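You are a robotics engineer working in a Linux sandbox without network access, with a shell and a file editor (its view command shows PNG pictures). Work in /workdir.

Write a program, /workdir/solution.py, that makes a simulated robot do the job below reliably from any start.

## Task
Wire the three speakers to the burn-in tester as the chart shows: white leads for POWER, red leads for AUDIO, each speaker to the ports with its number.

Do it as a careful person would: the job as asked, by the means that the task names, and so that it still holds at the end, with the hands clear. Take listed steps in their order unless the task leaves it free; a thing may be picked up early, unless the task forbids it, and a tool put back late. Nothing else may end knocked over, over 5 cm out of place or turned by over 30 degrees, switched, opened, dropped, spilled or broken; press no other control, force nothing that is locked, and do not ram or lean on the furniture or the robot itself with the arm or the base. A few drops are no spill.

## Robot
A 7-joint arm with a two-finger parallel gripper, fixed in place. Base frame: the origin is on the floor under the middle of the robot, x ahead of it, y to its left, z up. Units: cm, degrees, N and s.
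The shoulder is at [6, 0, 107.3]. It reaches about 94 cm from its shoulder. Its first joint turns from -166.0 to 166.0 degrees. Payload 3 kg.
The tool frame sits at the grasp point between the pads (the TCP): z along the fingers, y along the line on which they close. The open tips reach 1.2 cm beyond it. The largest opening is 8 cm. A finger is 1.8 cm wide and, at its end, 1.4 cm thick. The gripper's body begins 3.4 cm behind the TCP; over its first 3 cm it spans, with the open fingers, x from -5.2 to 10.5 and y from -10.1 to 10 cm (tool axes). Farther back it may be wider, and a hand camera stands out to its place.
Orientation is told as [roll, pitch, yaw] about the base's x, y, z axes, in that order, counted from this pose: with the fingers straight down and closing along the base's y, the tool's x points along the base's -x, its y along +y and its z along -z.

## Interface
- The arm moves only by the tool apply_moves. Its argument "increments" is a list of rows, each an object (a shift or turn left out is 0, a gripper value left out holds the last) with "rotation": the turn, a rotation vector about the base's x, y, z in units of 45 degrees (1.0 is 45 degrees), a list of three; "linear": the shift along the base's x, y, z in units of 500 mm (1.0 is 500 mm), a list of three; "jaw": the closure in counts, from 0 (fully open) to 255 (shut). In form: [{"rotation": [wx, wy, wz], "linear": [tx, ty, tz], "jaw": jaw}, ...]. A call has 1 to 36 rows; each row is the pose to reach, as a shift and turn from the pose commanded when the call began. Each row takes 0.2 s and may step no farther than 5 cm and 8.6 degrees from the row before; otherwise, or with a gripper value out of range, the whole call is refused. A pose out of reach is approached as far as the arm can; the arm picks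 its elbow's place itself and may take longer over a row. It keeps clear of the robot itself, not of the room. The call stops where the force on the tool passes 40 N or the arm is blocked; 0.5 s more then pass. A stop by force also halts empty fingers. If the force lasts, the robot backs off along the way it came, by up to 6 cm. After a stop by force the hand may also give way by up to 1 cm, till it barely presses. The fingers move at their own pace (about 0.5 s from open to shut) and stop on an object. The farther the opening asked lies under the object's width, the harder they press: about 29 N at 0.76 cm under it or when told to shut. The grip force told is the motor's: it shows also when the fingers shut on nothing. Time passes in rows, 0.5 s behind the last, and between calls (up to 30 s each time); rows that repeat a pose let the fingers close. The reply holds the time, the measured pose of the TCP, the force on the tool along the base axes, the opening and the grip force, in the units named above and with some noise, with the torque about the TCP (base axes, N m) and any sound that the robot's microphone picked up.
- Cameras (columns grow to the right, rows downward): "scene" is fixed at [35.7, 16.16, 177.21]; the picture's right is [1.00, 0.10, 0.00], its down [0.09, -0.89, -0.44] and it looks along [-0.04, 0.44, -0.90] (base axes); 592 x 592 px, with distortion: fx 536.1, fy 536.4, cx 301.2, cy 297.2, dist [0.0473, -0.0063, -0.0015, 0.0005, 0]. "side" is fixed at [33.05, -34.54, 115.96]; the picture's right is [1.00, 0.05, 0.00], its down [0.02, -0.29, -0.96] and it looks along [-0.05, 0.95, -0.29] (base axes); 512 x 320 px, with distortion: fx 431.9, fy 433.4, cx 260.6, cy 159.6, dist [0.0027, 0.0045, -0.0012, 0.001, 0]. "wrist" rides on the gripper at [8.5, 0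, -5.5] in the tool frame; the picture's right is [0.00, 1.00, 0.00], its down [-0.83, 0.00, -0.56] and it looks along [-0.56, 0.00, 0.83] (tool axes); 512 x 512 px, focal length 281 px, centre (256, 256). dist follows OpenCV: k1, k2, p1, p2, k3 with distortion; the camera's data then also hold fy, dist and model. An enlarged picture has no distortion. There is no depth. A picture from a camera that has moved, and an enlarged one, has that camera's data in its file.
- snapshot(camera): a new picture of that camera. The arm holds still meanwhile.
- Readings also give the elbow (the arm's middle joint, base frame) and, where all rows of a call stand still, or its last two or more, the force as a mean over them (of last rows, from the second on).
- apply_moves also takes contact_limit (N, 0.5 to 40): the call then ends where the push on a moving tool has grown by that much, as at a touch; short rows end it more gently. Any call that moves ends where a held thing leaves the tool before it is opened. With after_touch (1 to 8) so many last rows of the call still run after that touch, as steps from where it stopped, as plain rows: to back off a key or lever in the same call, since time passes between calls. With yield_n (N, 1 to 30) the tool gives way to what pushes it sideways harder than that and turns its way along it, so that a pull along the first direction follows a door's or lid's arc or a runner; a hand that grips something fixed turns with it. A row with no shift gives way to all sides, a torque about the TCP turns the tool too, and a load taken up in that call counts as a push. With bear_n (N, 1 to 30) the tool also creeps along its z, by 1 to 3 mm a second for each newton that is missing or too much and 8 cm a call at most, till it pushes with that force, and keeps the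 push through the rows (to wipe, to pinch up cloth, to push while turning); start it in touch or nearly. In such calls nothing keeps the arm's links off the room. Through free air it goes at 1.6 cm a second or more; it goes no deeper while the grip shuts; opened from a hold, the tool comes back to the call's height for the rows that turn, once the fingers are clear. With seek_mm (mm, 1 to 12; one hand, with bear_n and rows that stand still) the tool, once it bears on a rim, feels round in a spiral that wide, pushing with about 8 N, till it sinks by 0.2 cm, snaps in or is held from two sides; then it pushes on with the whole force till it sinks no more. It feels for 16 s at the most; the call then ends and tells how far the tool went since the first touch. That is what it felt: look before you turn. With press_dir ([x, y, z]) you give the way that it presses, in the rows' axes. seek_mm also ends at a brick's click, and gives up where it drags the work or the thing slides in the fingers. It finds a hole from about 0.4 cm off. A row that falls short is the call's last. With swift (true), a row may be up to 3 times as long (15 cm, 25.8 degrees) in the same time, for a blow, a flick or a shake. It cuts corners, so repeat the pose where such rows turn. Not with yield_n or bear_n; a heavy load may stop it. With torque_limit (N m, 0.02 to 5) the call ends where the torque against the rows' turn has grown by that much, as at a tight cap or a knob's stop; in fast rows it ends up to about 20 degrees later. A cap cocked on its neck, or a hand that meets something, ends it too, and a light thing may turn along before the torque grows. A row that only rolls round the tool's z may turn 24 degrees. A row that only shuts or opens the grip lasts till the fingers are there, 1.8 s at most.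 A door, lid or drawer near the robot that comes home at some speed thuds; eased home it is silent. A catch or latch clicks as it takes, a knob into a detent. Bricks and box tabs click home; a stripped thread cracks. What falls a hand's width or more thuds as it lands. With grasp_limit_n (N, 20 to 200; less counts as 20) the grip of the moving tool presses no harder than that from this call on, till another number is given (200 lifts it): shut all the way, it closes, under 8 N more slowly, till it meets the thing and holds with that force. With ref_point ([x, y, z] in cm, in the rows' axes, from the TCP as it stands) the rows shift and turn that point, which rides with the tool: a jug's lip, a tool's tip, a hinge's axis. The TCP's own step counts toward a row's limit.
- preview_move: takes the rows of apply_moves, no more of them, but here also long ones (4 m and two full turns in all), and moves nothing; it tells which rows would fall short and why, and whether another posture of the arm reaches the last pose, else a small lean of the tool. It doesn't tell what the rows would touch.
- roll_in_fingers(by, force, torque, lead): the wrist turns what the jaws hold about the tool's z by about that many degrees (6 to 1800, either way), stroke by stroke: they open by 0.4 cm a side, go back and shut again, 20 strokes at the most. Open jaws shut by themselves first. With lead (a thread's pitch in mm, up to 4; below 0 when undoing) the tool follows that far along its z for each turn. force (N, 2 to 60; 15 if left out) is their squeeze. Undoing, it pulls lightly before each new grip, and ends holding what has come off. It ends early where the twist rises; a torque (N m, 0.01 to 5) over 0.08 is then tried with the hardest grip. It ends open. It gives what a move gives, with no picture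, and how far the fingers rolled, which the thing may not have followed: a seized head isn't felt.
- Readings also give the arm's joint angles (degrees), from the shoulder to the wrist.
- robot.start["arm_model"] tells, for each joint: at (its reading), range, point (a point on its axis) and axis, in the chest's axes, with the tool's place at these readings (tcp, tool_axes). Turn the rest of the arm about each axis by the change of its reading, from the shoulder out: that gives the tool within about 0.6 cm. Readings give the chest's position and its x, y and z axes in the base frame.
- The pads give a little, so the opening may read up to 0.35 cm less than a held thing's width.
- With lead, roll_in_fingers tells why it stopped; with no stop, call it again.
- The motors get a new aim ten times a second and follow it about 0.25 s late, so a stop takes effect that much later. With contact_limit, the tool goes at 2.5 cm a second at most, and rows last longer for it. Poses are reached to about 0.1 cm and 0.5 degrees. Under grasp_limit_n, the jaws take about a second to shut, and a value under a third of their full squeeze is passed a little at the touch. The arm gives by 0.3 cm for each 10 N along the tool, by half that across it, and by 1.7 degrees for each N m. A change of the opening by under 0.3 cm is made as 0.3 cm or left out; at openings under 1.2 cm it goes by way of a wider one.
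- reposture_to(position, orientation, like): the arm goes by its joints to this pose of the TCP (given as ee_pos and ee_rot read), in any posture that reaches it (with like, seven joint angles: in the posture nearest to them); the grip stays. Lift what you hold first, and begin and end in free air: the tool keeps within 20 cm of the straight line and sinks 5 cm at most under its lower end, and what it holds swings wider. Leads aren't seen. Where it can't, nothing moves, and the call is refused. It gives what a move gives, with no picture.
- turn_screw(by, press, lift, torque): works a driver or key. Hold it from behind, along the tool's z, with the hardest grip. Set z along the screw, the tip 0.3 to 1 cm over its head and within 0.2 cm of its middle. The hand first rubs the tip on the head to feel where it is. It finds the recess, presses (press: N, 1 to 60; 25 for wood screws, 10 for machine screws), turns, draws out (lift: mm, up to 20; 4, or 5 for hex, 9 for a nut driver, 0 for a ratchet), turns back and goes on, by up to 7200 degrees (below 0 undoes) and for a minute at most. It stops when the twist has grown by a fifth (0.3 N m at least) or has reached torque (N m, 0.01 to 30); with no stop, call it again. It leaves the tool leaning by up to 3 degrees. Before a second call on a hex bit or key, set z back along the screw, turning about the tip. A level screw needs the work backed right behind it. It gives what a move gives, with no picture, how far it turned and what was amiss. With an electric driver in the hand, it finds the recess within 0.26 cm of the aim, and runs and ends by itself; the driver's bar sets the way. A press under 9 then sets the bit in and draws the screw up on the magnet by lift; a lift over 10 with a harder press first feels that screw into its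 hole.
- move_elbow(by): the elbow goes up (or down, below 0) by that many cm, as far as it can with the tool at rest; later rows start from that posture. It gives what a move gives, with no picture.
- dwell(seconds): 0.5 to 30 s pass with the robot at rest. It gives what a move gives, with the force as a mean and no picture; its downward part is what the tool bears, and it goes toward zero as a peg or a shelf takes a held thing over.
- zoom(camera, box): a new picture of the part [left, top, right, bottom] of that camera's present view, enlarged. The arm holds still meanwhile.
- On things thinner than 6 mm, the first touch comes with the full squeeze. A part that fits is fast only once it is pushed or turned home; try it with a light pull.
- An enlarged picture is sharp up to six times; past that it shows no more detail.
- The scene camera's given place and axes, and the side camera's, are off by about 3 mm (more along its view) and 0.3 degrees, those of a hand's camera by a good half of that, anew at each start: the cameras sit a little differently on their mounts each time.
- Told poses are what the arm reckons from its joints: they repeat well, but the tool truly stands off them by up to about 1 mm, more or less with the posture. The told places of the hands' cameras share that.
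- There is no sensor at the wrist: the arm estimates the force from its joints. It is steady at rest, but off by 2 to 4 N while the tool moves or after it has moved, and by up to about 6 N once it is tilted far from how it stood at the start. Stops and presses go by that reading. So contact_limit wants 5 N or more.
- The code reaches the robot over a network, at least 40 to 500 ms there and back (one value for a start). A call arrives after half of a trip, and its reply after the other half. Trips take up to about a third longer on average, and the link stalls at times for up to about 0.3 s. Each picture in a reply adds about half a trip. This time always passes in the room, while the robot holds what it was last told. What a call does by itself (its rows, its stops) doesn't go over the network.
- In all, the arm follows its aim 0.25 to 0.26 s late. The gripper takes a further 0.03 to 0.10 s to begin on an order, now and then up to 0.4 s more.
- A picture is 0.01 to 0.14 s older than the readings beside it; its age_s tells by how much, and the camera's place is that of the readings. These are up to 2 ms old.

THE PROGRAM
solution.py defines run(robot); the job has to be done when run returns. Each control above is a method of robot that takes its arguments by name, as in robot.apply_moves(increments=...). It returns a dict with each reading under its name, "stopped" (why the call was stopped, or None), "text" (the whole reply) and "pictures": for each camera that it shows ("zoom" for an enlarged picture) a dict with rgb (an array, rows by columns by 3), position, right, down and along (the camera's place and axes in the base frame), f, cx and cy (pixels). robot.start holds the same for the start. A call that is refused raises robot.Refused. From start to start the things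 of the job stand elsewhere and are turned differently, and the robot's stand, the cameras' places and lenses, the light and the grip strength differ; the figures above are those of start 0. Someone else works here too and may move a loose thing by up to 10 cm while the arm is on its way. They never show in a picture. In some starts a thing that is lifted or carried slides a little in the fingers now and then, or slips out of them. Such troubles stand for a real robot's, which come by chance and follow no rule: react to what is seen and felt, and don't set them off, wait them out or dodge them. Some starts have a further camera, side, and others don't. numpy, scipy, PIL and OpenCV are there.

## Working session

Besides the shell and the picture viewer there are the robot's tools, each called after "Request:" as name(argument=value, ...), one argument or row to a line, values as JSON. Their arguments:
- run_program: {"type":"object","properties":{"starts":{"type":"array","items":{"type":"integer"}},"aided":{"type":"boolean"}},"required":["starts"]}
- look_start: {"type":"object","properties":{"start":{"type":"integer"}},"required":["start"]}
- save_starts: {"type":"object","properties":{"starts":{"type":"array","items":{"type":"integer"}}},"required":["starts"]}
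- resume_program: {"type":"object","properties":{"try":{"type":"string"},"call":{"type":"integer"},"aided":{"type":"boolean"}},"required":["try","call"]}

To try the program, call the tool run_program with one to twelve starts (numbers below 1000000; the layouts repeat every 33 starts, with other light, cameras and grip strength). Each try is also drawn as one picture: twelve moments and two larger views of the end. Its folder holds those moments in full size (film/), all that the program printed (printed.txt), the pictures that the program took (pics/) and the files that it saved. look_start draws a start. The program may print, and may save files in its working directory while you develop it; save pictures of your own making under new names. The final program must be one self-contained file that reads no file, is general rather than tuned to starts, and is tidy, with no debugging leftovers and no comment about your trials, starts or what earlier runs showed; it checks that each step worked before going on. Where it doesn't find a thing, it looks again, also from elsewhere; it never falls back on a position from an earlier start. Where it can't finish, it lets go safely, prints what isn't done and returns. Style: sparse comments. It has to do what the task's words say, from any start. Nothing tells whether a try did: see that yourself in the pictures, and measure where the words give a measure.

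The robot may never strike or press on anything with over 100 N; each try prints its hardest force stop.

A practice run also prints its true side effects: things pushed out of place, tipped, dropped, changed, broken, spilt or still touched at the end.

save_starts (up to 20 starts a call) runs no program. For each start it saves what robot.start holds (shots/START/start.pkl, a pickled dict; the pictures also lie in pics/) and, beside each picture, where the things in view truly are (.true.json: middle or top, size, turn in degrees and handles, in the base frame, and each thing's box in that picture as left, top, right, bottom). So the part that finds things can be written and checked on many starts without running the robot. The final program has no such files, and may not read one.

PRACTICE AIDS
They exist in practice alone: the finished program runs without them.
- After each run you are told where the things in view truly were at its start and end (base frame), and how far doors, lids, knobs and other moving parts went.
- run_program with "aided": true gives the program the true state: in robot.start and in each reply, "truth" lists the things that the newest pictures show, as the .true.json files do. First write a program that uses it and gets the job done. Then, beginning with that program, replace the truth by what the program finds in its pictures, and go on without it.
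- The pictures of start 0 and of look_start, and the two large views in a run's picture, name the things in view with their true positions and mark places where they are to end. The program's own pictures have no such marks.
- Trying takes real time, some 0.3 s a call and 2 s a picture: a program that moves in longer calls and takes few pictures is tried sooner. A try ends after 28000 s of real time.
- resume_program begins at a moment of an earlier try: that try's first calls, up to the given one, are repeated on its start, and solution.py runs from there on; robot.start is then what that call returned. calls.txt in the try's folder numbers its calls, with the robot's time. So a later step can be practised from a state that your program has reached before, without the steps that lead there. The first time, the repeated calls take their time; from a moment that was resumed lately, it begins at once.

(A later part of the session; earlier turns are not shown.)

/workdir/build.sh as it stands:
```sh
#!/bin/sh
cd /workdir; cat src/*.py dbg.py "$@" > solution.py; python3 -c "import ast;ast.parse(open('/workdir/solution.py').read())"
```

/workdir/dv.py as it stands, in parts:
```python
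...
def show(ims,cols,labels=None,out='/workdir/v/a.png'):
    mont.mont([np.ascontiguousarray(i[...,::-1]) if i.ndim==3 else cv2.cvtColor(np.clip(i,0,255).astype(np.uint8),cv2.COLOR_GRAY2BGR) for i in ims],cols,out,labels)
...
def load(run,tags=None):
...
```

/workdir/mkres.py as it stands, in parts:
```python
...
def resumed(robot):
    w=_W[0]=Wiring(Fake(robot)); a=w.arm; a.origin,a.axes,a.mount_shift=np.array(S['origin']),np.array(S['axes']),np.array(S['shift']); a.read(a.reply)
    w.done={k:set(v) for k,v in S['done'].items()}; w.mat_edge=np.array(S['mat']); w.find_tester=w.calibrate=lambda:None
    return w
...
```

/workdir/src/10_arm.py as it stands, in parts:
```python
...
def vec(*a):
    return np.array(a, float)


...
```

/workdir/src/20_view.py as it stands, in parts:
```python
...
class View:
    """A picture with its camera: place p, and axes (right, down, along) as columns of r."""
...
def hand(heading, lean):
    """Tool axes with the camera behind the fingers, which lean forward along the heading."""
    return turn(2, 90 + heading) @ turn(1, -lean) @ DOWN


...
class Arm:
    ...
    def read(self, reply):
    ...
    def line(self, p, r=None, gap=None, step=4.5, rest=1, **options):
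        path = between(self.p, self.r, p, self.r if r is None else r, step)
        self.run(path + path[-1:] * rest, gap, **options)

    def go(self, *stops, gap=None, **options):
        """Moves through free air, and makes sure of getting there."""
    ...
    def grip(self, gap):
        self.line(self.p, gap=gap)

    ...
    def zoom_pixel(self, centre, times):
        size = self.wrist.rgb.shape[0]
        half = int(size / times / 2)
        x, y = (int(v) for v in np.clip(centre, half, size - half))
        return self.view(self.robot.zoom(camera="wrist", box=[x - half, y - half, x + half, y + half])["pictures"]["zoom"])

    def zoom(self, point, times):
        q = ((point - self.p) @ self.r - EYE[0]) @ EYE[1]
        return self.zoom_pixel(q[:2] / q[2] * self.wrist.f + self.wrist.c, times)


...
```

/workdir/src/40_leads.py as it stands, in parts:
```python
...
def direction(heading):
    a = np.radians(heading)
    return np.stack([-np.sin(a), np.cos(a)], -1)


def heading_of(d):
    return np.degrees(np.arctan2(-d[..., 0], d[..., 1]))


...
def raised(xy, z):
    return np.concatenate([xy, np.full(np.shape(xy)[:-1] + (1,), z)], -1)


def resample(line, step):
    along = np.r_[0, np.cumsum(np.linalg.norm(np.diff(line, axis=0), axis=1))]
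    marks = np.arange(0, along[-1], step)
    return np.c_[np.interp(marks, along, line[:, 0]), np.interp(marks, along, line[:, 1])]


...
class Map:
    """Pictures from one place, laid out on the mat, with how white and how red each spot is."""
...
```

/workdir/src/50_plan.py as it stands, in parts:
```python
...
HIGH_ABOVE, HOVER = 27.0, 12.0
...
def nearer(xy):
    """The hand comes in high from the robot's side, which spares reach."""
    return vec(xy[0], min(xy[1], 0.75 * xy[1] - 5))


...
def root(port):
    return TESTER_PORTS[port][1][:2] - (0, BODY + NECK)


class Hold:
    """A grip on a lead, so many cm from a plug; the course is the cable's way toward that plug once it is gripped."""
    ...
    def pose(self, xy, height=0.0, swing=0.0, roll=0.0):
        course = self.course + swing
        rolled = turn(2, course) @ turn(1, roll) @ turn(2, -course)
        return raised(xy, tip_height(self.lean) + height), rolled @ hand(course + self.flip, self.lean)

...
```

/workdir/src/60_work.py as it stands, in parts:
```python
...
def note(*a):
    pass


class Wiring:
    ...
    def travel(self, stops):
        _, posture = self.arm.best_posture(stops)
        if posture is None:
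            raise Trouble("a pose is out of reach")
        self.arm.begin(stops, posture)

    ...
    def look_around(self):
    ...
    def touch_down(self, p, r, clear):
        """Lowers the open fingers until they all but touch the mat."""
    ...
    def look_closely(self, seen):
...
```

```bash
cd /workdir; cat sv2.py; python3 sv2.py 034_start179:12,13,15,16,17,18,20,22
```

```text
from dv import *
ims=[];lab=[]
for a in sys.argv[1:]:
    run,idx=a.split(':'); L=load(run,['survey'])
    for i in eval('[%s]'%idx):
        ims.append(drawmap(Map(L[i]['a'][2],(-42,50),(-29,10),0.08,L[i]['mat_edge']),L[i]['a'][1],0.42)); lab.append(run[9:]+':%d'%i)
show(ims,3,lab)
```

View /workdir/v/a.png

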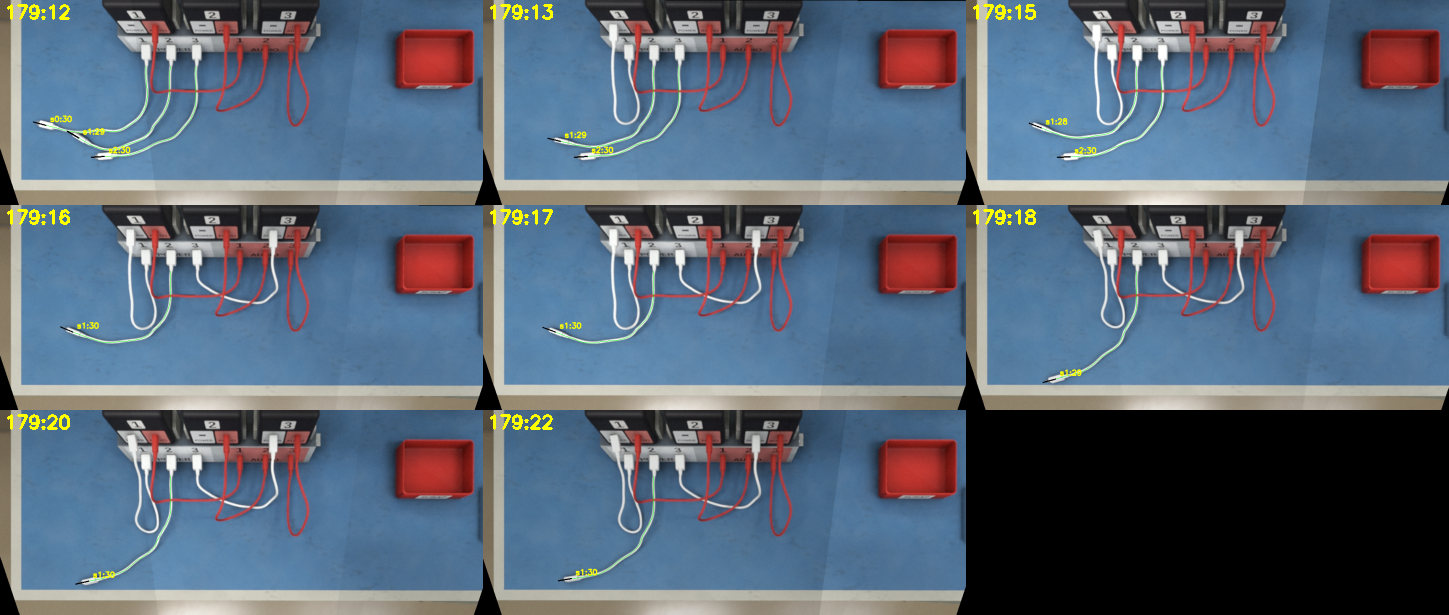

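```bash
cd /workdir; cat mkres.py; cat res.py | head -60; python3 - <<'E'
import json,glob
f=sorted(glob.glob('/workdir/shots/*/pics/*wrist.true.json')+glob.glob('/workdir/shots/*/*wrist.true.json')+glob.glob('/workdir/shots/*/pics/*scene.true.json'))[0]
d=json.load(open(f)); d=d if isinstance(d,list) else d.get('things',d)
for x in d:
    if 'plug' in x['name'] or 'lead' in x['name']: print(x); 
E
grep -n "does not lie\|shift" runs/034_start179/log.txt | cut -c1-220 | head -12
```

```text
# usage: mkres.py RUN survey_index  -> writes res.py (state literals), prints the call to resume at
import sys,re
from dv import *
run,i=sys.argv[1],int(sys.argv[2]); L=load(run,['survey','calibrated']); cal=L[0]; e=L[1+i]
st=pickle.load(open('shots/%d/start.pkl'%(int(run.split('start')[1])%33),'rb'))
t=[float(re.match(r'\d+ t(\d+)',l).group(1)) for l in open('runs/%s/log.txt'%run) if l.startswith('%d t'%e['n']) and ' survey' in l][0]
calls=[l.split() for l in open('runs/%s/calls.txt'%run)]
c=[x for x in calls if float(x[1])<=t+0.5 and x[3]=='reposture_to'][-1]; print('resume at',c,'t',t)
S=dict(origin=e['origin'].tolist(),axes=e['axes'].tolist(),done={k:sorted(v) for k,v in e['done'].items()},mat=e['mat_edge'].tolist(),shift=cal['a'][0].tolist(),
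       model={k:np.array(v).tolist() for k,v in st['arm_model'].items() if k in('point','range')})
open('res.py','w').write('''
S=%r
class Fake:
    def __init__(s,robot): s.r=robot; s.start=dict(robot.start,arm_model=S['model'],pictures=robot.snapshot(camera='wrist')['pictures'])
    def __getattr__(s,k): return getattr(s.r,k)
def resumed(robot):
    w=_W[0]=Wiring(Fake(robot)); a=w.arm; a.origin,a.axes,a.mount_shift=np.array(S['origin']),np.array(S['axes']),np.array(S['shift']); a.read(a.reply)
    w.done={k:set(v) for k,v in S['done'].items()}; w.mat_edge=np.array(S['mat']); w.find_tester=w.calibrate=lambda:None
    return w
def run(robot):
    w=resumed(robot); w.ROUNDS=globals().get('NR',20)
    try: w.work(); print('DONE',sum(map(len,w.done.values())))
    except Exception:
        import traceback; print(traceback.format_exc()[-600:])
'''%S)

S={'origin': [49.72927047256109, 62.476426746385705, 74.12122793730154], 'axes': [[0.7079672411823934, 0.7062452728426509, 0.0], [-0.7062452728426507, 0.7079672411823935, 0.0], [0.0, 0.0, 1.0]], 'done': {'tester': [0, 1, 2, 3, 4, 5], 'speaker': [0, 2, 3, 4, 5]}, 'mat': [-37.520000000000095, -24.2800000000001], 'shift': [0.015396103801903645, 0.07416494528210905, 0.2047408345792322], 'model': {'range': [[-164.0, 164.0], [-99.0, 99.0], [-164.0, 164.0], [6.0, 174.0], [-164.0, 164.0], [-33.0, 179.0], [-209.0, 119.0]], 'point': [[6.0, 0.0, 0.0], [6.0, 0.0, 0.0], [-17.31, -4.72, 20.81], [-13.42, 0.09, 26.26], [19.18, 21.63, 30.3], [19.18, 21.63, 30.3], [26.86, 25.91, 19.6]]}}
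class Fake:
    def __init__(s,robot): s.r=robot; s.start=dict(robot.start,arm_model=S['model'],pictures=robot.snapshot(camera='wrist')['pictures'])
    def __getattr__(s,k): return getattr(s.r,k)
def resumed(robot):
    w=_W[0]=Wiring(Fake(robot)); a=w.arm; a.origin,a.axes,a.mount_shift=np.array(S['origin']),np.array(S['axes']),np.array(S['shift']); a.read(a.reply)
    w.done={k:set(v) for k,v in S['done'].items()}; w.mat_edge=np.array(S['mat']); w.find_tester=w.calibrate=lambda:None
    return w
def run(robot):
    w=resumed(robot); w.ROUNDS=globals().get('NR',20)
    try: w.work(); print('DONE',sum(map(len,w.done.values())))
    except Exception:
        import traceback; print(traceback.format_exc()[-600:])
{'name': 'white power lead', 'centre': [31.3, 61.5, 74.2], 'corners': [[21.0, 69.5, 74.4], [41.7, 53.5, 74.4], [41.7, 53.5, 74.4], [21.0, 69.5, 74.4]], 'top_z': 74.4, 'box': [257, 278, 348, 357]}
{'name': 'wide white plug', 'centre': [19.3, 70.8, 74.4], 'size': [1.6, 0.9, 4.5], 'yaw': 53.0, 'tilt': 90, 'foot_top_z': [74.0, 74.9], 'box': [242, 265, 259, 280]}
{'name': 'slim white plug', 'centre': [43.2, 52.3, 74.4], 'size': [1.2, 0.8, 4.2], 'yaw': -128.0, 'tilt': 90, 'foot_top_z': [74.0, 74.8], 'box': [348, 356, 366, 372]}
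{'name': 'red audio lead', 'centre': [40.1, 48.9, 74.6], 'corners': [[42.6, 36.0, 74.5], [42.6, 36.0, 74.5], [38.7, 61.8, 74.7], [38.7, 61.8, 74.7]], 'top_z': 75.1, 'box': [335, 318, 349, 445]}
{'name': 'red plug', 'centre': [38.4, 64.1, 74.6], 'size': [1.0, 1.0, 5.0], 'yaw': -169.0, 'tilt': 87, 'foot_top_z': [73.7, 75.4], 'box': [333, 298, 339, 319]}
{'name': 'red plug', 'centre': [43.1, 33.7, 74.5], 'size': [1.0, 1.0, 5.0], 'yaw': 12.0, 'tilt': 90, 'foot_top_z': [73.8, 75.2], 'box': [346, 445, 354, 473]}
{'name': 'white power lead', 'centre': [18.5, 58.0, 74.2], 'corners': [[26.0, 47.3, 74.4], [26.0, 47.3, 74.4], [11.0, 68.8, 74.4], [11.0, 68.8, 74.4]], 'top_z': 74.4, 'box': [211, 278, 268, 379]}
{'name': 'wide white plug', 'centre': [9.8, 70.4, 74.4], 'size': [1.6, 0.9, 4.5], 'yaw': 35.0, 'tilt': 90, 'foot_top_z': [74.0, 74.9], 'box': [200, 261, 212, 279]}
{'name': 'slim white plug', 'centre': [27.1, 45.7, 74.4], 'size': [1.2, 0.8, 4.2], 'yaw': -145.0, 'tilt': 90, 'foot_top_z': [74.0, 74.8], 'box': [266, 378, 279, 398]}
{'name': 'red audio lead', 'centre': [44.5, 53.6, 74.2], 'corners': [[52.5, 43.3, 74.5], [52.5, 43.3, 74.5], [36.4, 64.0, 74.5], [36.4, 64.0, 74.5]], 'top_z': 74.5, 'box': [326, 309, 402, 412]}
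{'name': 'red plug', 'centre': [35.0, 65.8, 74.5], 'size': [1.0, 1.0, 5.0], 'yaw': 38.0, 'tilt': 90, 'foot_top_z': [74.0, 75.0], 'box': [314, 291, 328, 309]}
{'name': 'red plug', 'centre': [53.9, 41.5, 74.5], 'size': [1.0, 1.0, 5.0], 'yaw': -142.0, 'tilt': 90, 'foot_top_z': [74.0, 75.0], 'box': [400, 411, 417, 435]}
{'name': 'white power lead', 'centre': [29.4, 69.0, 74.2], 'corners': [[37.8, 58.9, 74.4], [37.8, 58.9, 74.4], [20.9, 79.0, 74.4], [20.9, 79.0, 74.4]], 'top_z': 74.4, 'box': [262, 242, 331, 330]}
{'name': 'wide white plug', 'centre': [19.6, 80.5, 74.4], 'size': [1.6, 0.9, 4.5], 'yaw': 40.0, 'tilt': 90, 'foot_top_z': [74.0, 74.9], 'box': [251, 227, 264, 243]}
{'name': 'slim white plug', 'centre': [39.0, 57.5, 74.4], 'size': [1.2, 0.8, 4.2], 'yaw': -140.0, 'tilt': 90, 'foot_top_z': [74.0, 74.8], 'box': [330, 329, 344, 347]}
{'name': 'red audio lead', 'centre': [43.8, 43.2, 74.4], 'corners': [[33.1, 50.6, 74.5], [53.4, 34.3, 74.5], [53.4, 34.3, 74.5], [33.1, 50.6, 74.5]], 'top_z': 74.6, 'box': [305, 367, 406, 461]}
138:137 t252 shift 9.96 {'cost': np.float64(5.56), 'link': 0, 'at': array([-27.18, -11.72]), 'course': np.float64(98.22393626236256), 'flip': 0, 'lean': 0, 'gap': np.float64(3.8000000000000003), 'twist': 0.0} [-17.5 -19.
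174:173 t349 shift 2.89 {'cost': np.float64(1.5799999999999998), 'link': 6, 'at': array([-11.77, -17.44]), 'course': np.float64(115.37862721526655), 'flip': 0, 'lean': 0, 'gap': np.float64(1.5), 'twist': 0.0} [  1.  -19.
295:294 t619 trouble the plug does not lie flat None
297:296 t626 shift 0.32 {'cost': np.float64(-0.44000000000000006), 'link': 0, 'at': array([-27.15, -16.95]), 'course': np.float64(76.49837079817007), 'flip': 0, 'lean': 0, 'gap': np.float64(3.4000000000000004), 'twist': 
337:336 t732 trouble the plug does not lie flat None
339:338 t739 shift 1.46 {'cost': np.float64(-0.44000000000000006), 'link': 0, 'at': array([-28.23, -14.18]), 'course': np.float64(69.20333883423771), 'flip': 0, 'lean': 0, 'gap': np.float64(3.4000000000000004), 'twist': 
346:345 t786 trouble the plug does not lie flat None
348:347 t794 shift 0.24 {'cost': np.float64(-0.44000000000000006), 'link': 0, 'at': array([-24.84, -22.96]), 'course': np.float64(103.5463706871062), 'flip': 0, 'lean': 0, 'gap': np.float64(3.4000000000000004), 'twist': 
355:354 t828 trouble the plug does not lie flat None
357:356 t836 shift 1.04 {'cost': np.float64(-0.44000000000000006), 'link': 0, 'at': array([-25.09, -22.55]), 'course': np.float64(101.246261612833), 'flip': 0, 'lean': 0, 'gap': np.float64(3.4000000000000004), 'twist': 6
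361:360 t868 shift 1.33 {'cost': np.float64(0.7599999999999999), 'link': 4, 'at': array([-21.24, -21.47]), 'course': np.float64(100.99999999999986), 'flip': 0, 'lean': 0, 'gap': np.float64(2.6), 'twist': 0.0} [-20.52 -19
367:366 t912 trouble the plug does not lie flat None
```

```bash
cd /workdir; python3 mkres.py 034_start179 16; cat > x6.py <<'E'

def slims(w):
    t=w.robot.snapshot(camera='wrist').get('truth') or []
    return [(((vec(*x['centre'])-w.arm.origin)@w.arm.axes).round(1),x['foot_top_z']) for x in t if 'slim' in x['name'] and x['centre'][2]<80]
def tip(w,side):
    arm=w.arm
    w.look_around(); end=[e for e in w.ends if e.plug][0]
    r=hand(end.plug.heading,0)
    stops=[(raised(nearer(end.plug.at),HIGH_ABOVE),r),(raised(end.plug.at,HOVER),r),(raised(end.plug.at,1.2),r)]
    w.travel(stops); arm.go(stops[1],gap=3.4)
    plug=w.look_closely(end.plug); r=hand(plug.heading,0); p=raised(plug.at,1.2)
    w.touch_down(p,r,0.25); floor=arm.p[2]-0.04
    print('before',side,slims(w),floor)
    note('pic',arm.zoom_pixel((256,352),3))
    across=np.r_[direction(plug.heading+90*side),0]
    pivot=raised(plug.at,floor)+(0.4+1.7)*across
    a=np.radians(np.arange(-45,36,10))
    path=[(pivot+1.1*(np.sin(t)*across+np.cos(t)*Z),r) for t in a]
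    arm.line(path[0][0]-0.4*across,r)
    arm.run([path[0]]+path[:5]+path[4:5]); note('pic',arm.zoom_pixel((256,352),3)); print(slims(w),arm.force)
    arm.run(path[5:]+path[-1:]); note('pic',arm.zoom_pixel((256,352),3)); print(slims(w),arm.force)
    arm.line(arm.p+2*Z); note('pic',arm.zoom_pixel((256,352),3)); print('after',slims(w))
    arm.line(arm.p+20*Z)
def run(robot):
    w=resumed(robot)
    try:
        tip(w,1); tip(w,-1)
    except Exception:
        import traceback; print(traceback.format_exc()[-600:])
E
./build.sh res.py x6.py
```

```text
resume at ['498', '718.6', 's', 'reposture_to'] t 719.0
```

Request:
resume_program(
  try="034_start179",
  call=498,
  aided=true,
)

```text
start 179: the program ran to its end; ended at 769 s after 49 calls; force stops 0; side effects: none; picture: runs/035_start179/film.png
truly, at the start (base frame, cm): white power lead middle [65.0, 35.8, 74.2]; wide white plug middle [62.7, 50.8, 74.4], turned 9.0 degrees; slim white plug middle [66.9, 20.9, 74.4], turned -173.0 degrees; red audio lead middle [53.2, 6.3, 74.2]; red plug middle [54.1, 21.7, 74.5], turned -3.0 degrees; red plug middle [52.3, -9.1, 74.5], turned 177.0 degrees; white power lead middle [50.9, 33.9, 74.2]; wide white plug middle [50.8, 49.1, 74.4], turned 0.0 degrees; slim white plug middle [50.9, 18.9, 74.4], turned -180.0 degrees; red audio lead middle [58.6, 1.9, 74.2]; red plug middle [58.1, 17.3, 74.5], turned 2.0 degrees; red plug middle [59.1, -13.5, 74.5], turned -178.0 degrees; white power lead middle [65.8, 42.3, 74.2]; wide white plug middle [62.6, 57.1, 74.4], turned 13.0 degrees; slim white plug middle [68.8, 27.6, 74.4], turned -168.0 degrees; red audio lead middle [60.6, 11.9, 74.2]
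truly, at the end (base frame, cm): white power lead middle [67.2, 19.3, 77.9]; wide white plug middle [73.1, 27.8, 77.0], turned -88.0 degrees; slim white plug middle [73.0, 14.7, 83.7], turned -90.0 degrees; red audio lead middle [65.5, 20.7, 80.0]; red plug middle [73.4, 15.5, 77.0], turned -90.0 degrees; red plug middle [73.3, 22.1, 83.8], turned -90.0 degrees; white power lead middle [65.0, 37.0, 79.5]; wide white plug middle [73.1, 37.1, 77.0], turned -89.0 degrees; slim white plug middle [73.0, 37.1, 83.8], turned -90.0 degrees; red audio lead middle [67.0, 28.9, 79.1]; red plug middle [73.3, 20.1, 77.0], turned -90.0 degrees; red plug middle [73.3, 33.3, 83.8], turned -90.0 degrees; white power lead middle [61.5, 38.9, 75.7]; wide white plug middle [73.0, 32.5, 77.0], turned -90.0 degrees; slim white plug middle [58.7, 51.9, 74.7], turned -18.0 degrees; red audio lead middle [64.9, 10.5, 79.7]
before 1 [(array([-27.3, -14.4,   0.6]), [74.0, 75.3])] 1.1713573089455371
[(array([-27.6, -15.2,   0.6]), [74.0, 75.3])] [0.61 1.9  0.4 ]
[(array([-27.8, -15.9,   0.6]), [74.0, 75.3])] [-0.49  2.3   0.2 ]
after [(array([-27.9, -15.9,   0.6]), [74.0, 75.3])]
before -1 [(array([-27.9, -15.9,   0.6]), [74.0, 75.3])] 1.1613573089455462
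[(array([-27.7, -15.3,   0.7]), [74.0, 75.5])] [-1.1 -0.1  1.4]
[(array([-27.6, -14.8,   0.5]), [74.0, 75.0])] [-1.09  1.6   2.  ]
after [(array([-27.9, -15.7,   0.7]), [74.0, 75.3])]
```

```bash
cd /workdir; cat > t20.py <<'E'
from dv import *
L=load(sys.argv[1],['pic'])
show([cv2.resize(e['a'][0].rgb,(340,340)) for e in L],4,[str(e['n']) for e in L])
E
python3 t20.py 035_start179
```

```text
(no output)
```

View /workdir/v/a.png

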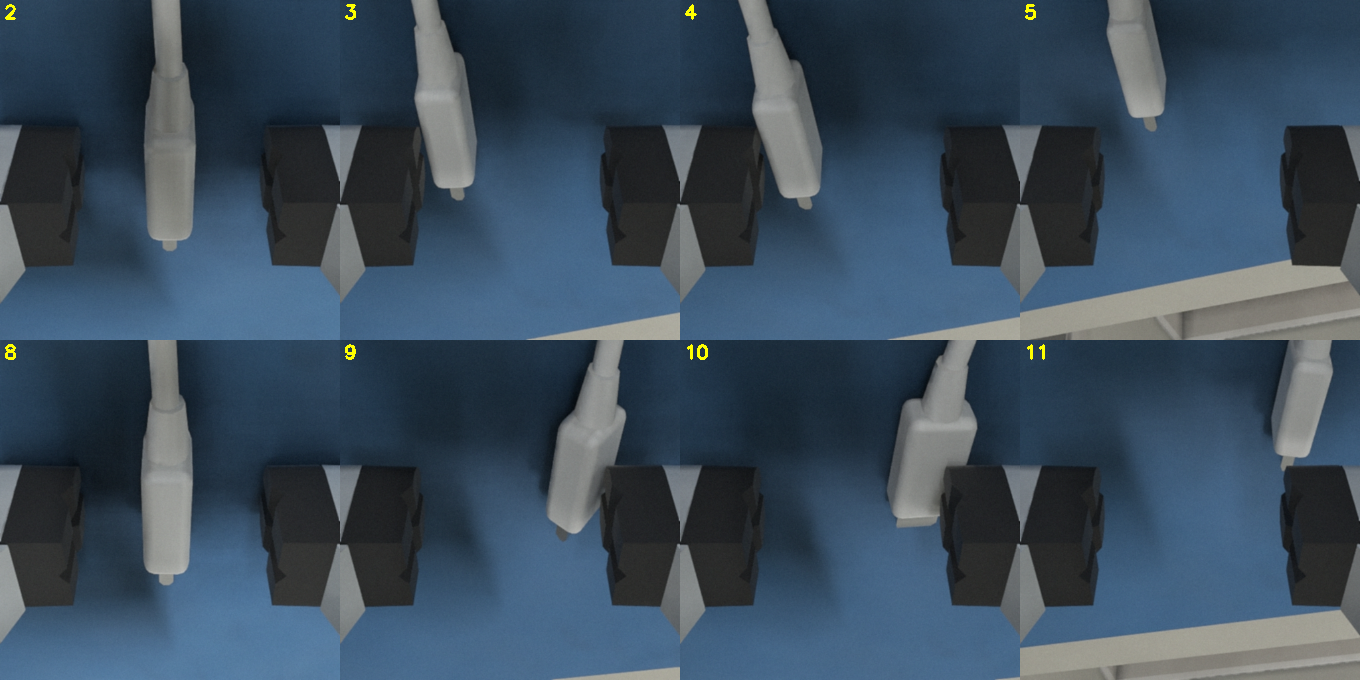

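```bash
cd /workdir; cat > sv3.py <<'E'
from dv import *
ims=[];lab=[]
for a in sys.argv[1:]:
    run,idx=a.split(':'); L=load(run,['survey'])
    for i in eval('[%s]'%idx):
        m=Map(L[i]['a'][2],(-42,22),(-29,4),0.08,L[i]['mat_edge'])
        ims.append(cv2.resize(np.clip(m.rgb,0,255).astype(np.uint8)[::-1],None,fx=.6,fy=.6,interpolation=cv2.INTER_AREA)); lab.append(run[9:]+':%d'%i)
show(ims,3,lab)
E
python3 sv3.py 034_start179:1,2,5,6,7,9 034_start194:0,1,3,4,5,9
```

```text
(no output)
```

View /workdir/v/a.png

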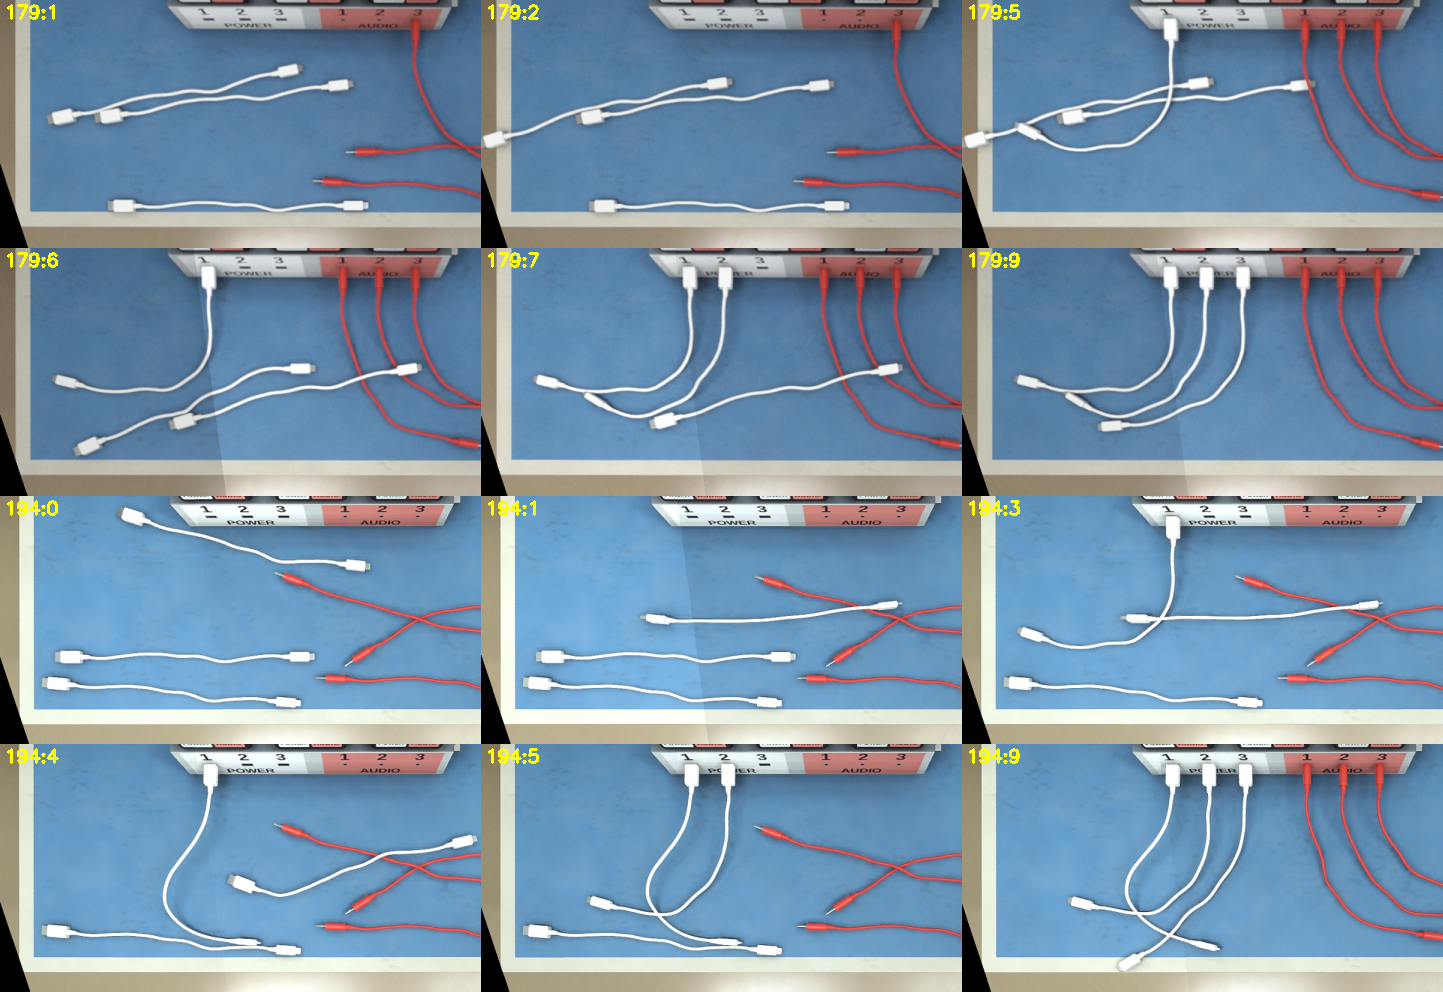

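```bash
cd /workdir; cat > x6.py <<'E'

def slims(w):
    t=w.robot.snapshot(camera='wrist').get('truth') or []
    return [(((vec(*x['centre'])-w.arm.origin)@w.arm.axes).round(1),x['foot_top_z']) for x in t if 'slim' in x['name'] and x['centre'][2]<80]
def pic(w,z=3): note('pic',w.arm.zoom_pixel((256,352),z))
def down(w,gap=3.4):
    arm=w.arm
    w.look_around(); end=[e for e in w.ends if e.plug][0]
    r=hand(end.plug.heading,0)
    stops=[(raised(nearer(end.plug.at),HIGH_ABOVE),r),(raised(end.plug.at,HOVER),r),(raised(end.plug.at,1.2),r)]
    w.travel(stops); arm.go(stops[1],gap=gap)
    plug=w.look_closely(end.plug); r=hand(plug.heading,0); p=raised(plug.at,1.2)
    w.touch_down(p,r,0.25); floor=arm.p[2]-0.04
    print('before',slims(w),floor)
    return plug,r,floor
def tip(w,side,wait):
    arm=w.arm
    plug,r,floor=down(w); pic(w)
    across=np.r_[direction(plug.heading+90*side),0]
    pivot=raised(plug.at,floor)+(0.4+1.7)*across
    a=np.radians(np.arange(-45,46,10))
    path=[(pivot+1.1*(np.sin(t)*across+np.cos(t)*Z),r) for t in a]
    arm.line(path[0][0]-0.4*across,r)
    arm.run([path[0]]+path+path[-1:]); pic(w); print(slims(w),arm.force)
    arm.read(w.robot.dwell(seconds=wait))
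    for k in range(3):
        arm.line(arm.p+0.25*Z); print(k,slims(w))
    pic(w)
    arm.line(arm.p+1.5*Z); pic(w); print('after',slims(w))
    arm.line(arm.p+20*Z)
def run(robot):
    w=resumed(robot)
    try:
        tip(w,-1,30); tip(w,1,30)
    except Exception:
        import traceback; print(traceback.format_exc()[-600:])
E
./build.sh res.py x6.py
```

```text
(no output)
```

Request:
resume_program(
  try="034_start179",
  call=498,
  aided=true,
)

```text
start 179: the program ran to its end; ended at 838 s after 59 calls; force stops 0; side effects: none; picture: runs/036_start179/film.png
truly, at the start (base frame, cm): white power lead middle [65.0, 35.8, 74.2]; wide white plug middle [62.7, 50.8, 74.4], turned 9.0 degrees; slim white plug middle [66.9, 20.9, 74.4], turned -173.0 degrees; red audio lead middle [53.2, 6.3, 74.2]; red plug middle [54.1, 21.7, 74.5], turned -3.0 degrees; red plug middle [52.3, -9.1, 74.5], turned 177.0 degrees; white power lead middle [50.9, 33.9, 74.2]; wide white plug middle [50.8, 49.1, 74.4], turned 0.0 degrees; slim white plug middle [50.9, 18.9, 74.4], turned -180.0 degrees; red audio lead middle [58.6, 1.9, 74.2]; red plug middle [58.1, 17.3, 74.5], turned 2.0 degrees; red plug middle [59.1, -13.5, 74.5], turned -178.0 degrees; white power lead middle [65.8, 42.3, 74.2]; wide white plug middle [62.6, 57.1, 74.4], turned 13.0 degrees; slim white plug middle [68.8, 27.6, 74.4], turned -168.0 degrees; red audio lead middle [60.6, 11.9, 74.2]
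truly, at the end (base frame, cm): white power lead middle [67.2, 19.3, 77.9]; wide white plug middle [73.1, 27.8, 77.0], turned -88.0 degrees; slim white plug middle [73.0, 14.7, 83.7], turned -90.0 degrees; red audio lead middle [65.5, 20.7, 80.0]; red plug middle [73.4, 15.5, 77.0], turned -90.0 degrees; red plug middle [73.3, 22.1, 83.8], turned -90.0 degrees; white power lead middle [65.0, 37.0, 79.5]; wide white plug middle [73.1, 37.1, 77.0], turned -89.0 degrees; slim white plug middle [73.0, 37.1, 83.8], turned -90.0 degrees; red audio lead middle [67.0, 28.9, 79.1]; red plug middle [73.3, 20.1, 77.0], turned -90.0 degrees; red plug middle [73.3, 33.3, 83.8], turned -90.0 degrees; white power lead middle [61.6, 38.8, 75.7]; wide white plug middle [73.0, 32.5, 77.0], turned -90.0 degrees; slim white plug middle [58.7, 51.9, 74.6], turned -31.0 degrees; red audio lead middle [64.9, 10.5, 79.7]
before [(array([-27.3, -14.4,   0.6]), [74.0, 75.3])] 1.1713573089455371
[(array([-26.7, -13.1,   0.4]), [74.0, 74.8])] [-0.7  0.7  3.6]
0 [(array([-26.8, -13.2,   0.6]), [74.0, 75.2])]
1 [(array([-26.9, -13.4,   0.7]), [74.0, 75.4])]
2 [(array([-27. , -13.5,   0.7]), [74.0, 75.5])]
after [(array([-27.3, -14.1,   0.6]), [74.0, 75.3])]
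before [(array([-27.3, -14.1,   0.6]), [74.0, 75.3])] 1.1613573089455462
[(array([-27.9, -15.7,   0.6]), [74.0, 75.3])] [0.7 1.3 1.5]
0 [(array([-27.9, -15.7,   0.6]), [74.0, 75.3])]
1 [(array([-27.9, -15.7,   0.6]), [74.0, 75.3])]
2 [(array([-27.9, -15.7,   0.6]), [74.0, 75.3])]
after [(array([-27.9, -15.7,   0.6]), [74.0, 75.3])]
```

```bash
cd /workdir; python3 t20.py 036_start179
```

```text
(no output)
```

View /workdir/v/a.png

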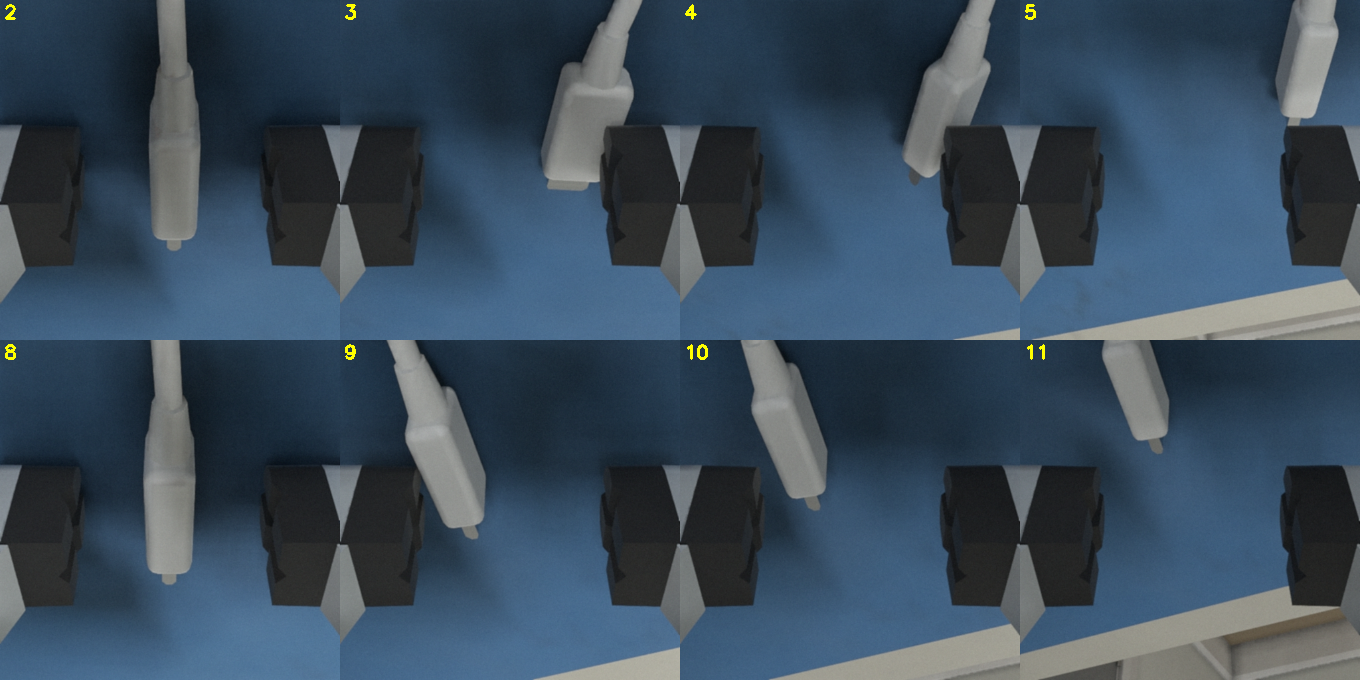

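```bash
cd /workdir; python3 - <<'E'
s=open('x6.py').read()
s=s[:s.index('def run(robot)')]+'''
def scene(w): 
    note('pic',View(w.robot.zoom(camera='scene',box=[150,150,442,442])['pictures']['zoom']))
def rolled(w,roll):
    arm=w.arm
    plug,r,floor=down(w); arm.grip(0); print('width',arm.width); pic(w)
    h=Hold(0,0,plug.at,plug.heading,0,0,0)
    at=plug.at*0.8+0.2*root(1)
    arm.go(h.pose(at,8,0,roll/2),h.pose(at,6.8,0,roll)); pic(w); print(slims(w))
    arm.grip(4); pic(w,2); print('opened',slims(w))
    arm.go(h.pose(at,18)); print('after',slims(w))
    note('pic',arm.zoom(raised(at,0),3))
def run(robot):
    w=resumed(robot)
    try:
        rolled(w,60); rolled(w,-60)
    except Exception:
        import traceback; print(traceback.format_exc()[-600:])
'''
open('x6.py','w').write(s)
E
./build.sh res.py x6.py
```

```text
(no output)
```

Request:
resume_program(
  try="034_start179",
  call=498,
  aided=true,
)

```text
start 179: the program ran to its end; ended at 736 s after 16 calls; force stops 0; side effects: power lead b is still touched; picture: runs/037_start179/film.png
truly, at the start (base frame, cm): white power lead middle [65.0, 35.8, 74.2]; wide white plug middle [62.7, 50.8, 74.4], turned 9.0 degrees; slim white plug middle [66.9, 20.9, 74.4], turned -173.0 degrees; red audio lead middle [53.2, 6.3, 74.2]; red plug middle [54.1, 21.7, 74.5], turned -3.0 degrees; red plug middle [52.3, -9.1, 74.5], turned 177.0 degrees; white power lead middle [50.9, 33.9, 74.2]; wide white plug middle [50.8, 49.1, 74.4], turned 0.0 degrees; slim white plug middle [50.9, 18.9, 74.4], turned -180.0 degrees; red audio lead middle [58.6, 1.9, 74.2]; red plug middle [58.1, 17.3, 74.5], turned 2.0 degrees; red plug middle [59.1, -13.5, 74.5], turned -178.0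 degrees; white power lead middle [65.8, 42.3, 74.2]; wide white plug middle [62.6, 57.1, 74.4], turned 13.0 degrees; slim white plug middle [68.8, 27.6, 74.4], turned -168.0 degrees; red audio lead middle [60.6, 11.9, 74.2]
truly, at the end (base frame, cm): white power lead middle [67.2, 19.3, 77.9]; wide white plug middle [73.1, 27.8, 77.0], turned -88.0 degrees; slim white plug middle [73.0, 14.7, 83.7], turned -90.0 degrees; red audio lead middle [65.5, 20.7, 80.0]; red plug middle [73.4, 15.5, 77.0], turned -90.0 degrees; red plug middle [73.3, 22.1, 83.8], turned -90.0 degrees; white power lead middle [65.0, 37.0, 79.5]; wide white plug middle [73.1, 37.1, 77.0], turned -89.0 degrees; slim white plug middle [73.0, 37.1, 83.8], turned -90.0 degrees; red audio lead middle [67.0, 28.9, 79.1]; red plug middle [73.3, 20.1, 77.0], turned -90.0 degrees; red plug middle [73.3, 33.3, 83.8], turned -90.0 degrees; white power lead middle [62.0, 35.9, 79.4]; wide white plug middle [73.0, 32.5, 77.0], turned -90.0 degrees; slim white plug middle [61.7, 47.4, 82.6], turned -22.0 degrees; red audio lead middle [64.9, 10.5, 79.7]
before [(array([-27.3, -14.4,   0.6]), [74.0, 75.3])] 1.141357308945536
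width 0.69
Traceback (most recent call last):
  File "solution.py", line 1633, in run
    rolled(w,60); rolled(w,-60)
    ~~~~~~^^^^^^
  File "solution.py", line 1626, in rolled
    arm.go(h.pose(at,8,0,roll/2),h.pose(at,6.8,0,roll)); pic(w); print(slims(w))
    ~~~~~~^^^^^^^^^^^^^^^^^^^^^^^^^^^^^^^^^^^^^^^^^^^^^
  File "solution.py", line 236, in go
    raise Trouble("the arm did not get where it was sent")
<run_path>.Trouble: the arm did not get where it was sent
```

```bash
cd /workdir; python3 t20.py 037_start179
```

```text
(no output)
```

View /workdir/v/a.png

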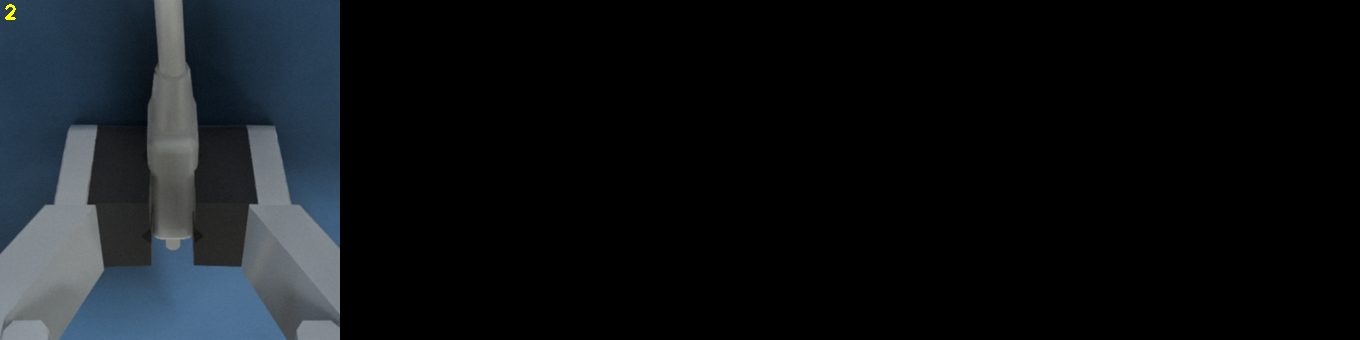

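```bash
cd /workdir; python3 - <<'E'
s=open('x6.py').read()
s=s[:s.index('def run(robot)')]+'''
def yawed(w,by):
    arm=w.arm
    plug,r,floor=down(w); arm.grip(0); print('width',arm.width)
    top=vec(-9,-14,23); h=plug.heading
    arm.go((raised(plug.at*0.9+0.1*root(1),6),r),(vec(-16,-16,15),r),(top,r)); pic(w,1.2); print('q7',arm.q[6])
    hs=h+np.linspace(0,by,5)
    try: arm.go(*[(top,hand(a,0)) for a in hs[1:]])
    except Trouble: print('short',arm.q)
    pic(w,1.2)
    arm.go(*[(top,hand(a,0)) for a in hs[-2::-1]])
    arm.go((vec(-16,-16,15),r),(raised(plug.at*0.9+0.1*root(1),6),r),(raised(plug.at,floor+0.4),r))
    arm.grip(4); pic(w); print('opened',slims(w))
    arm.line(arm.p+20*Z)
def run(robot):
    w=resumed(robot)
    try:
        rolled(w,-60); yawed(w,-200); yawed(w,170)
    except Exception:
        import traceback; print(traceback.format_exc()[-600:])
'''
open('x6.py','w').write(s)
E
./build.sh res.py x6.py
```

```text
(no output)
```

Request:
resume_program(
  try="034_start179",
  call=498,
  aided=true,
)

```text
start 179: the program ran to its end; ended at 820 s after 70 calls; force stops 0; side effects: none; picture: runs/038_start179/film.png
truly, at the start (base frame, cm): white power lead middle [65.0, 35.8, 74.2]; wide white plug middle [62.7, 50.8, 74.4], turned 9.0 degrees; slim white plug middle [66.9, 20.9, 74.4], turned -173.0 degrees; red audio lead middle [53.2, 6.3, 74.2]; red plug middle [54.1, 21.7, 74.5], turned -3.0 degrees; red plug middle [52.3, -9.1, 74.5], turned 177.0 degrees; white power lead middle [50.9, 33.9, 74.2]; wide white plug middle [50.8, 49.1, 74.4], turned 0.0 degrees; slim white plug middle [50.9, 18.9, 74.4], turned -180.0 degrees; red audio lead middle [58.6, 1.9, 74.2]; red plug middle [58.1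, 17.3, 74.5], turned 2.0 degrees; red plug middle [59.1, -13.5, 74.5], turned -178.0 degrees; white power lead middle [65.8, 42.3, 74.2]; wide white plug middle [62.6, 57.1, 74.4], turned 13.0 degrees; slim white plug middle [68.8, 27.6, 74.4], turned -168.0 degrees; red audio lead middle [60.6, 11.9, 74.2]
truly, at the end (base frame, cm): white power lead middle [67.2, 19.3, 77.9]; wide white plug middle [73.1, 27.8, 77.0], turned -88.0 degrees; slim white plug middle [73.0, 14.7, 83.7], turned -90.0 degrees; red audio lead middle [65.5, 20.7, 80.0]; red plug middle [73.4, 15.5, 77.0], turned -90.0 degrees; red plug middle [73.3, 22.1, 83.8], turned -90.0 degrees; white power lead middle [65.0, 37.2, 79.5]; wide white plug middle [73.1, 37.1, 77.0], turned -89.0 degrees; slim white plug middle [73.0, 37.1, 83.8], turned -90.0 degrees; red audio lead middle [67.3, 29.1, 79.3]; red plug middle [73.3, 20.1, 77.0], turned -90.0 degrees; red plug middle [73.3, 33.3, 83.8], turned -90.0 degrees; white power lead middle [62.4, 39.1, 76.0]; wide white plug middle [73.0, 32.5, 77.1], turned -89.0 degrees; slim white plug middle [63.6, 48.5, 74.4], turned 76.0 degrees; red audio lead middle [64.9, 10.5, 79.7]
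before [(array([-27.3, -14.4,   0.6]), [74.0, 75.3])] 1.1613573089455462
width 0.69
[]
opened [(array([-24.3, -10.5,   0.7]), [73.9, 75.5])]
after [(array([-24.3, -10.5,   0.7]), [73.9, 75.5])]
before [(array([-24.3, -10.5,   0.7]), [73.9, 75.5])] 1.1713573089455371
width 0.73
q7 -12.8
short [  91.    90.7 -103.1   99.7   88.5  102.9  118.3]
opened [(array([-24.4, -10.7,   0.7]), [74.0, 75.3])]
before [(array([-24.4, -10.7,   0.7]), [74.0, 75.3])] 1.1913573089455474
width 1.32
q7 21.3
opened [(array([-24.5, -10.8,   0.4]), [74.0, 74.8])]
```

```bash
cd /workdir; python3 t20.py 038_start179
```

```text
(no output)
```

View /workdir/v/a.png

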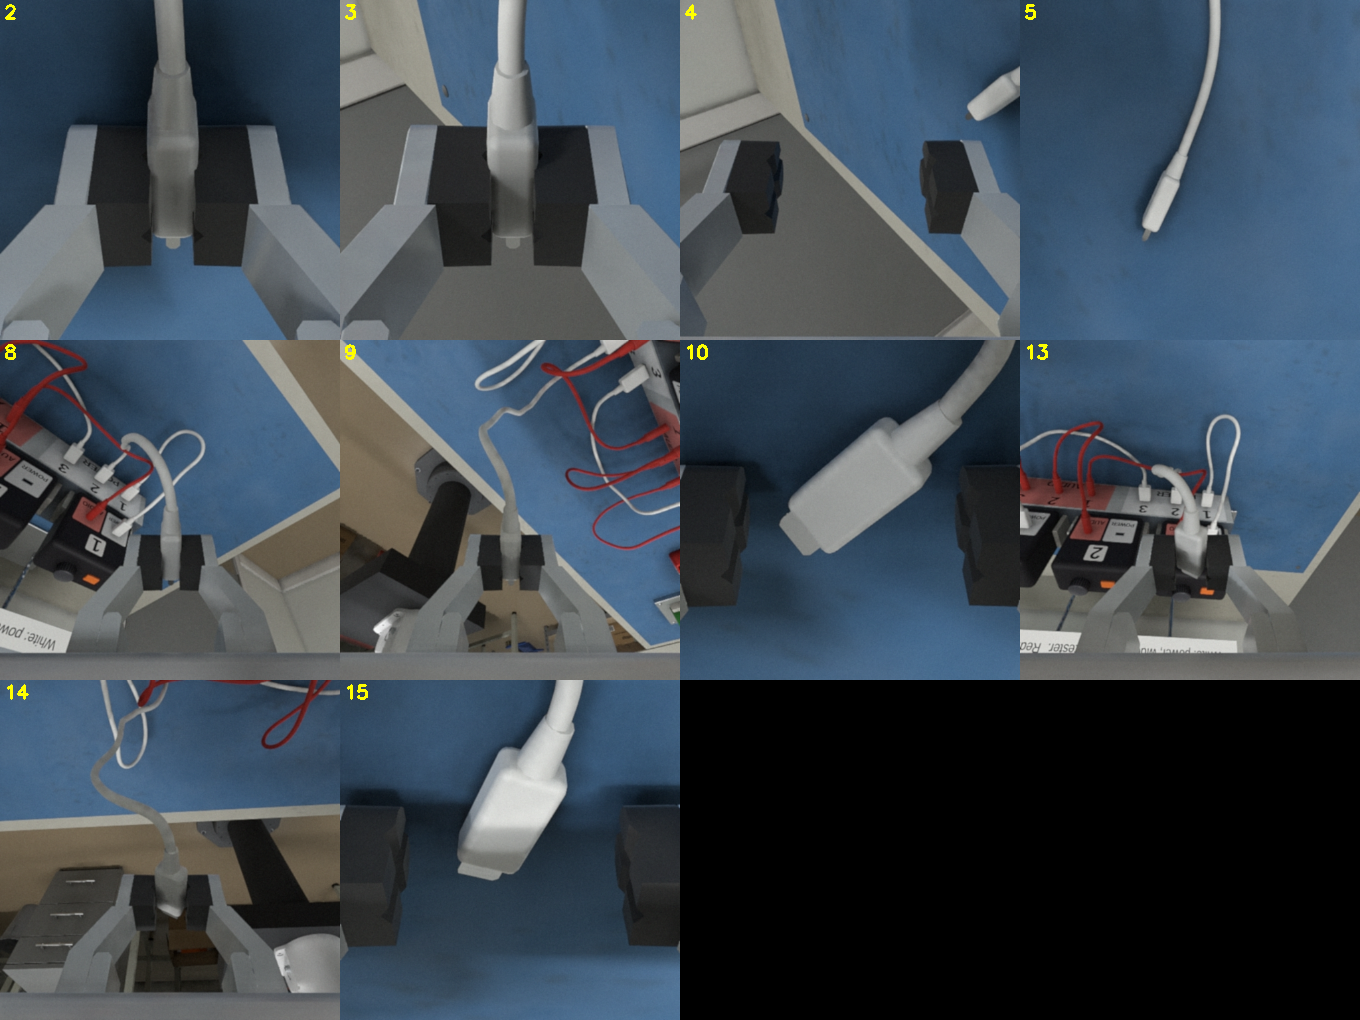

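```bash
cd /workdir; python3 - <<'E'
s=open('x6.py').read()
s=s[:s.index('def run(robot)')]+'''
def pencil(w,travel,behind=4.0):
    arm=w.arm
    plug,r,floor=down(w)
    line=resample([e for e in w.ends if e.plug][0].line,0.1); k=int(behind*10)
    at=line[k]; course=heading_of(line[k-8]-line[k+8]); r=hand(course,0)
    across=np.r_[direction(course+90),0]
    p=raised(at,floor)-0.5*travel*across*0.5
    arm.go((raised(plug.at,floor+2),arm.r),(p+2*Z,r),gap=0)
    arm.line(p+0.6*Z); f0=arm.force.copy(); arm.line(p+0.22*Z); print('press',arm.force-f0,slims(w))
    for k in range(4):
        arm.line(p+0.22*Z+travel*across*(k+1)/4,step=0.2); print(travel*(k+1)/4,arm.force-f0,slims(w))
    arm.line(arm.p+2*Z); print('after',slims(w))
    arm.go((raised(plug.at,7),r),gap=5); note('pic',arm.zoom(raised(plug.at,0.4),3))
    arm.line(arm.p+15*Z)
def run(robot):
    w=resumed(robot)
    try:
        pencil(w,0.8); pencil(w,1.2); pencil(w,-1.2); pencil(w,-1.6)
    except Exception:
        import traceback; print(traceback.format_exc()[-600:])
'''
open('x6.py','w').write(s)
E
./build.sh res.py x6.py
```

```text
(no output)
```

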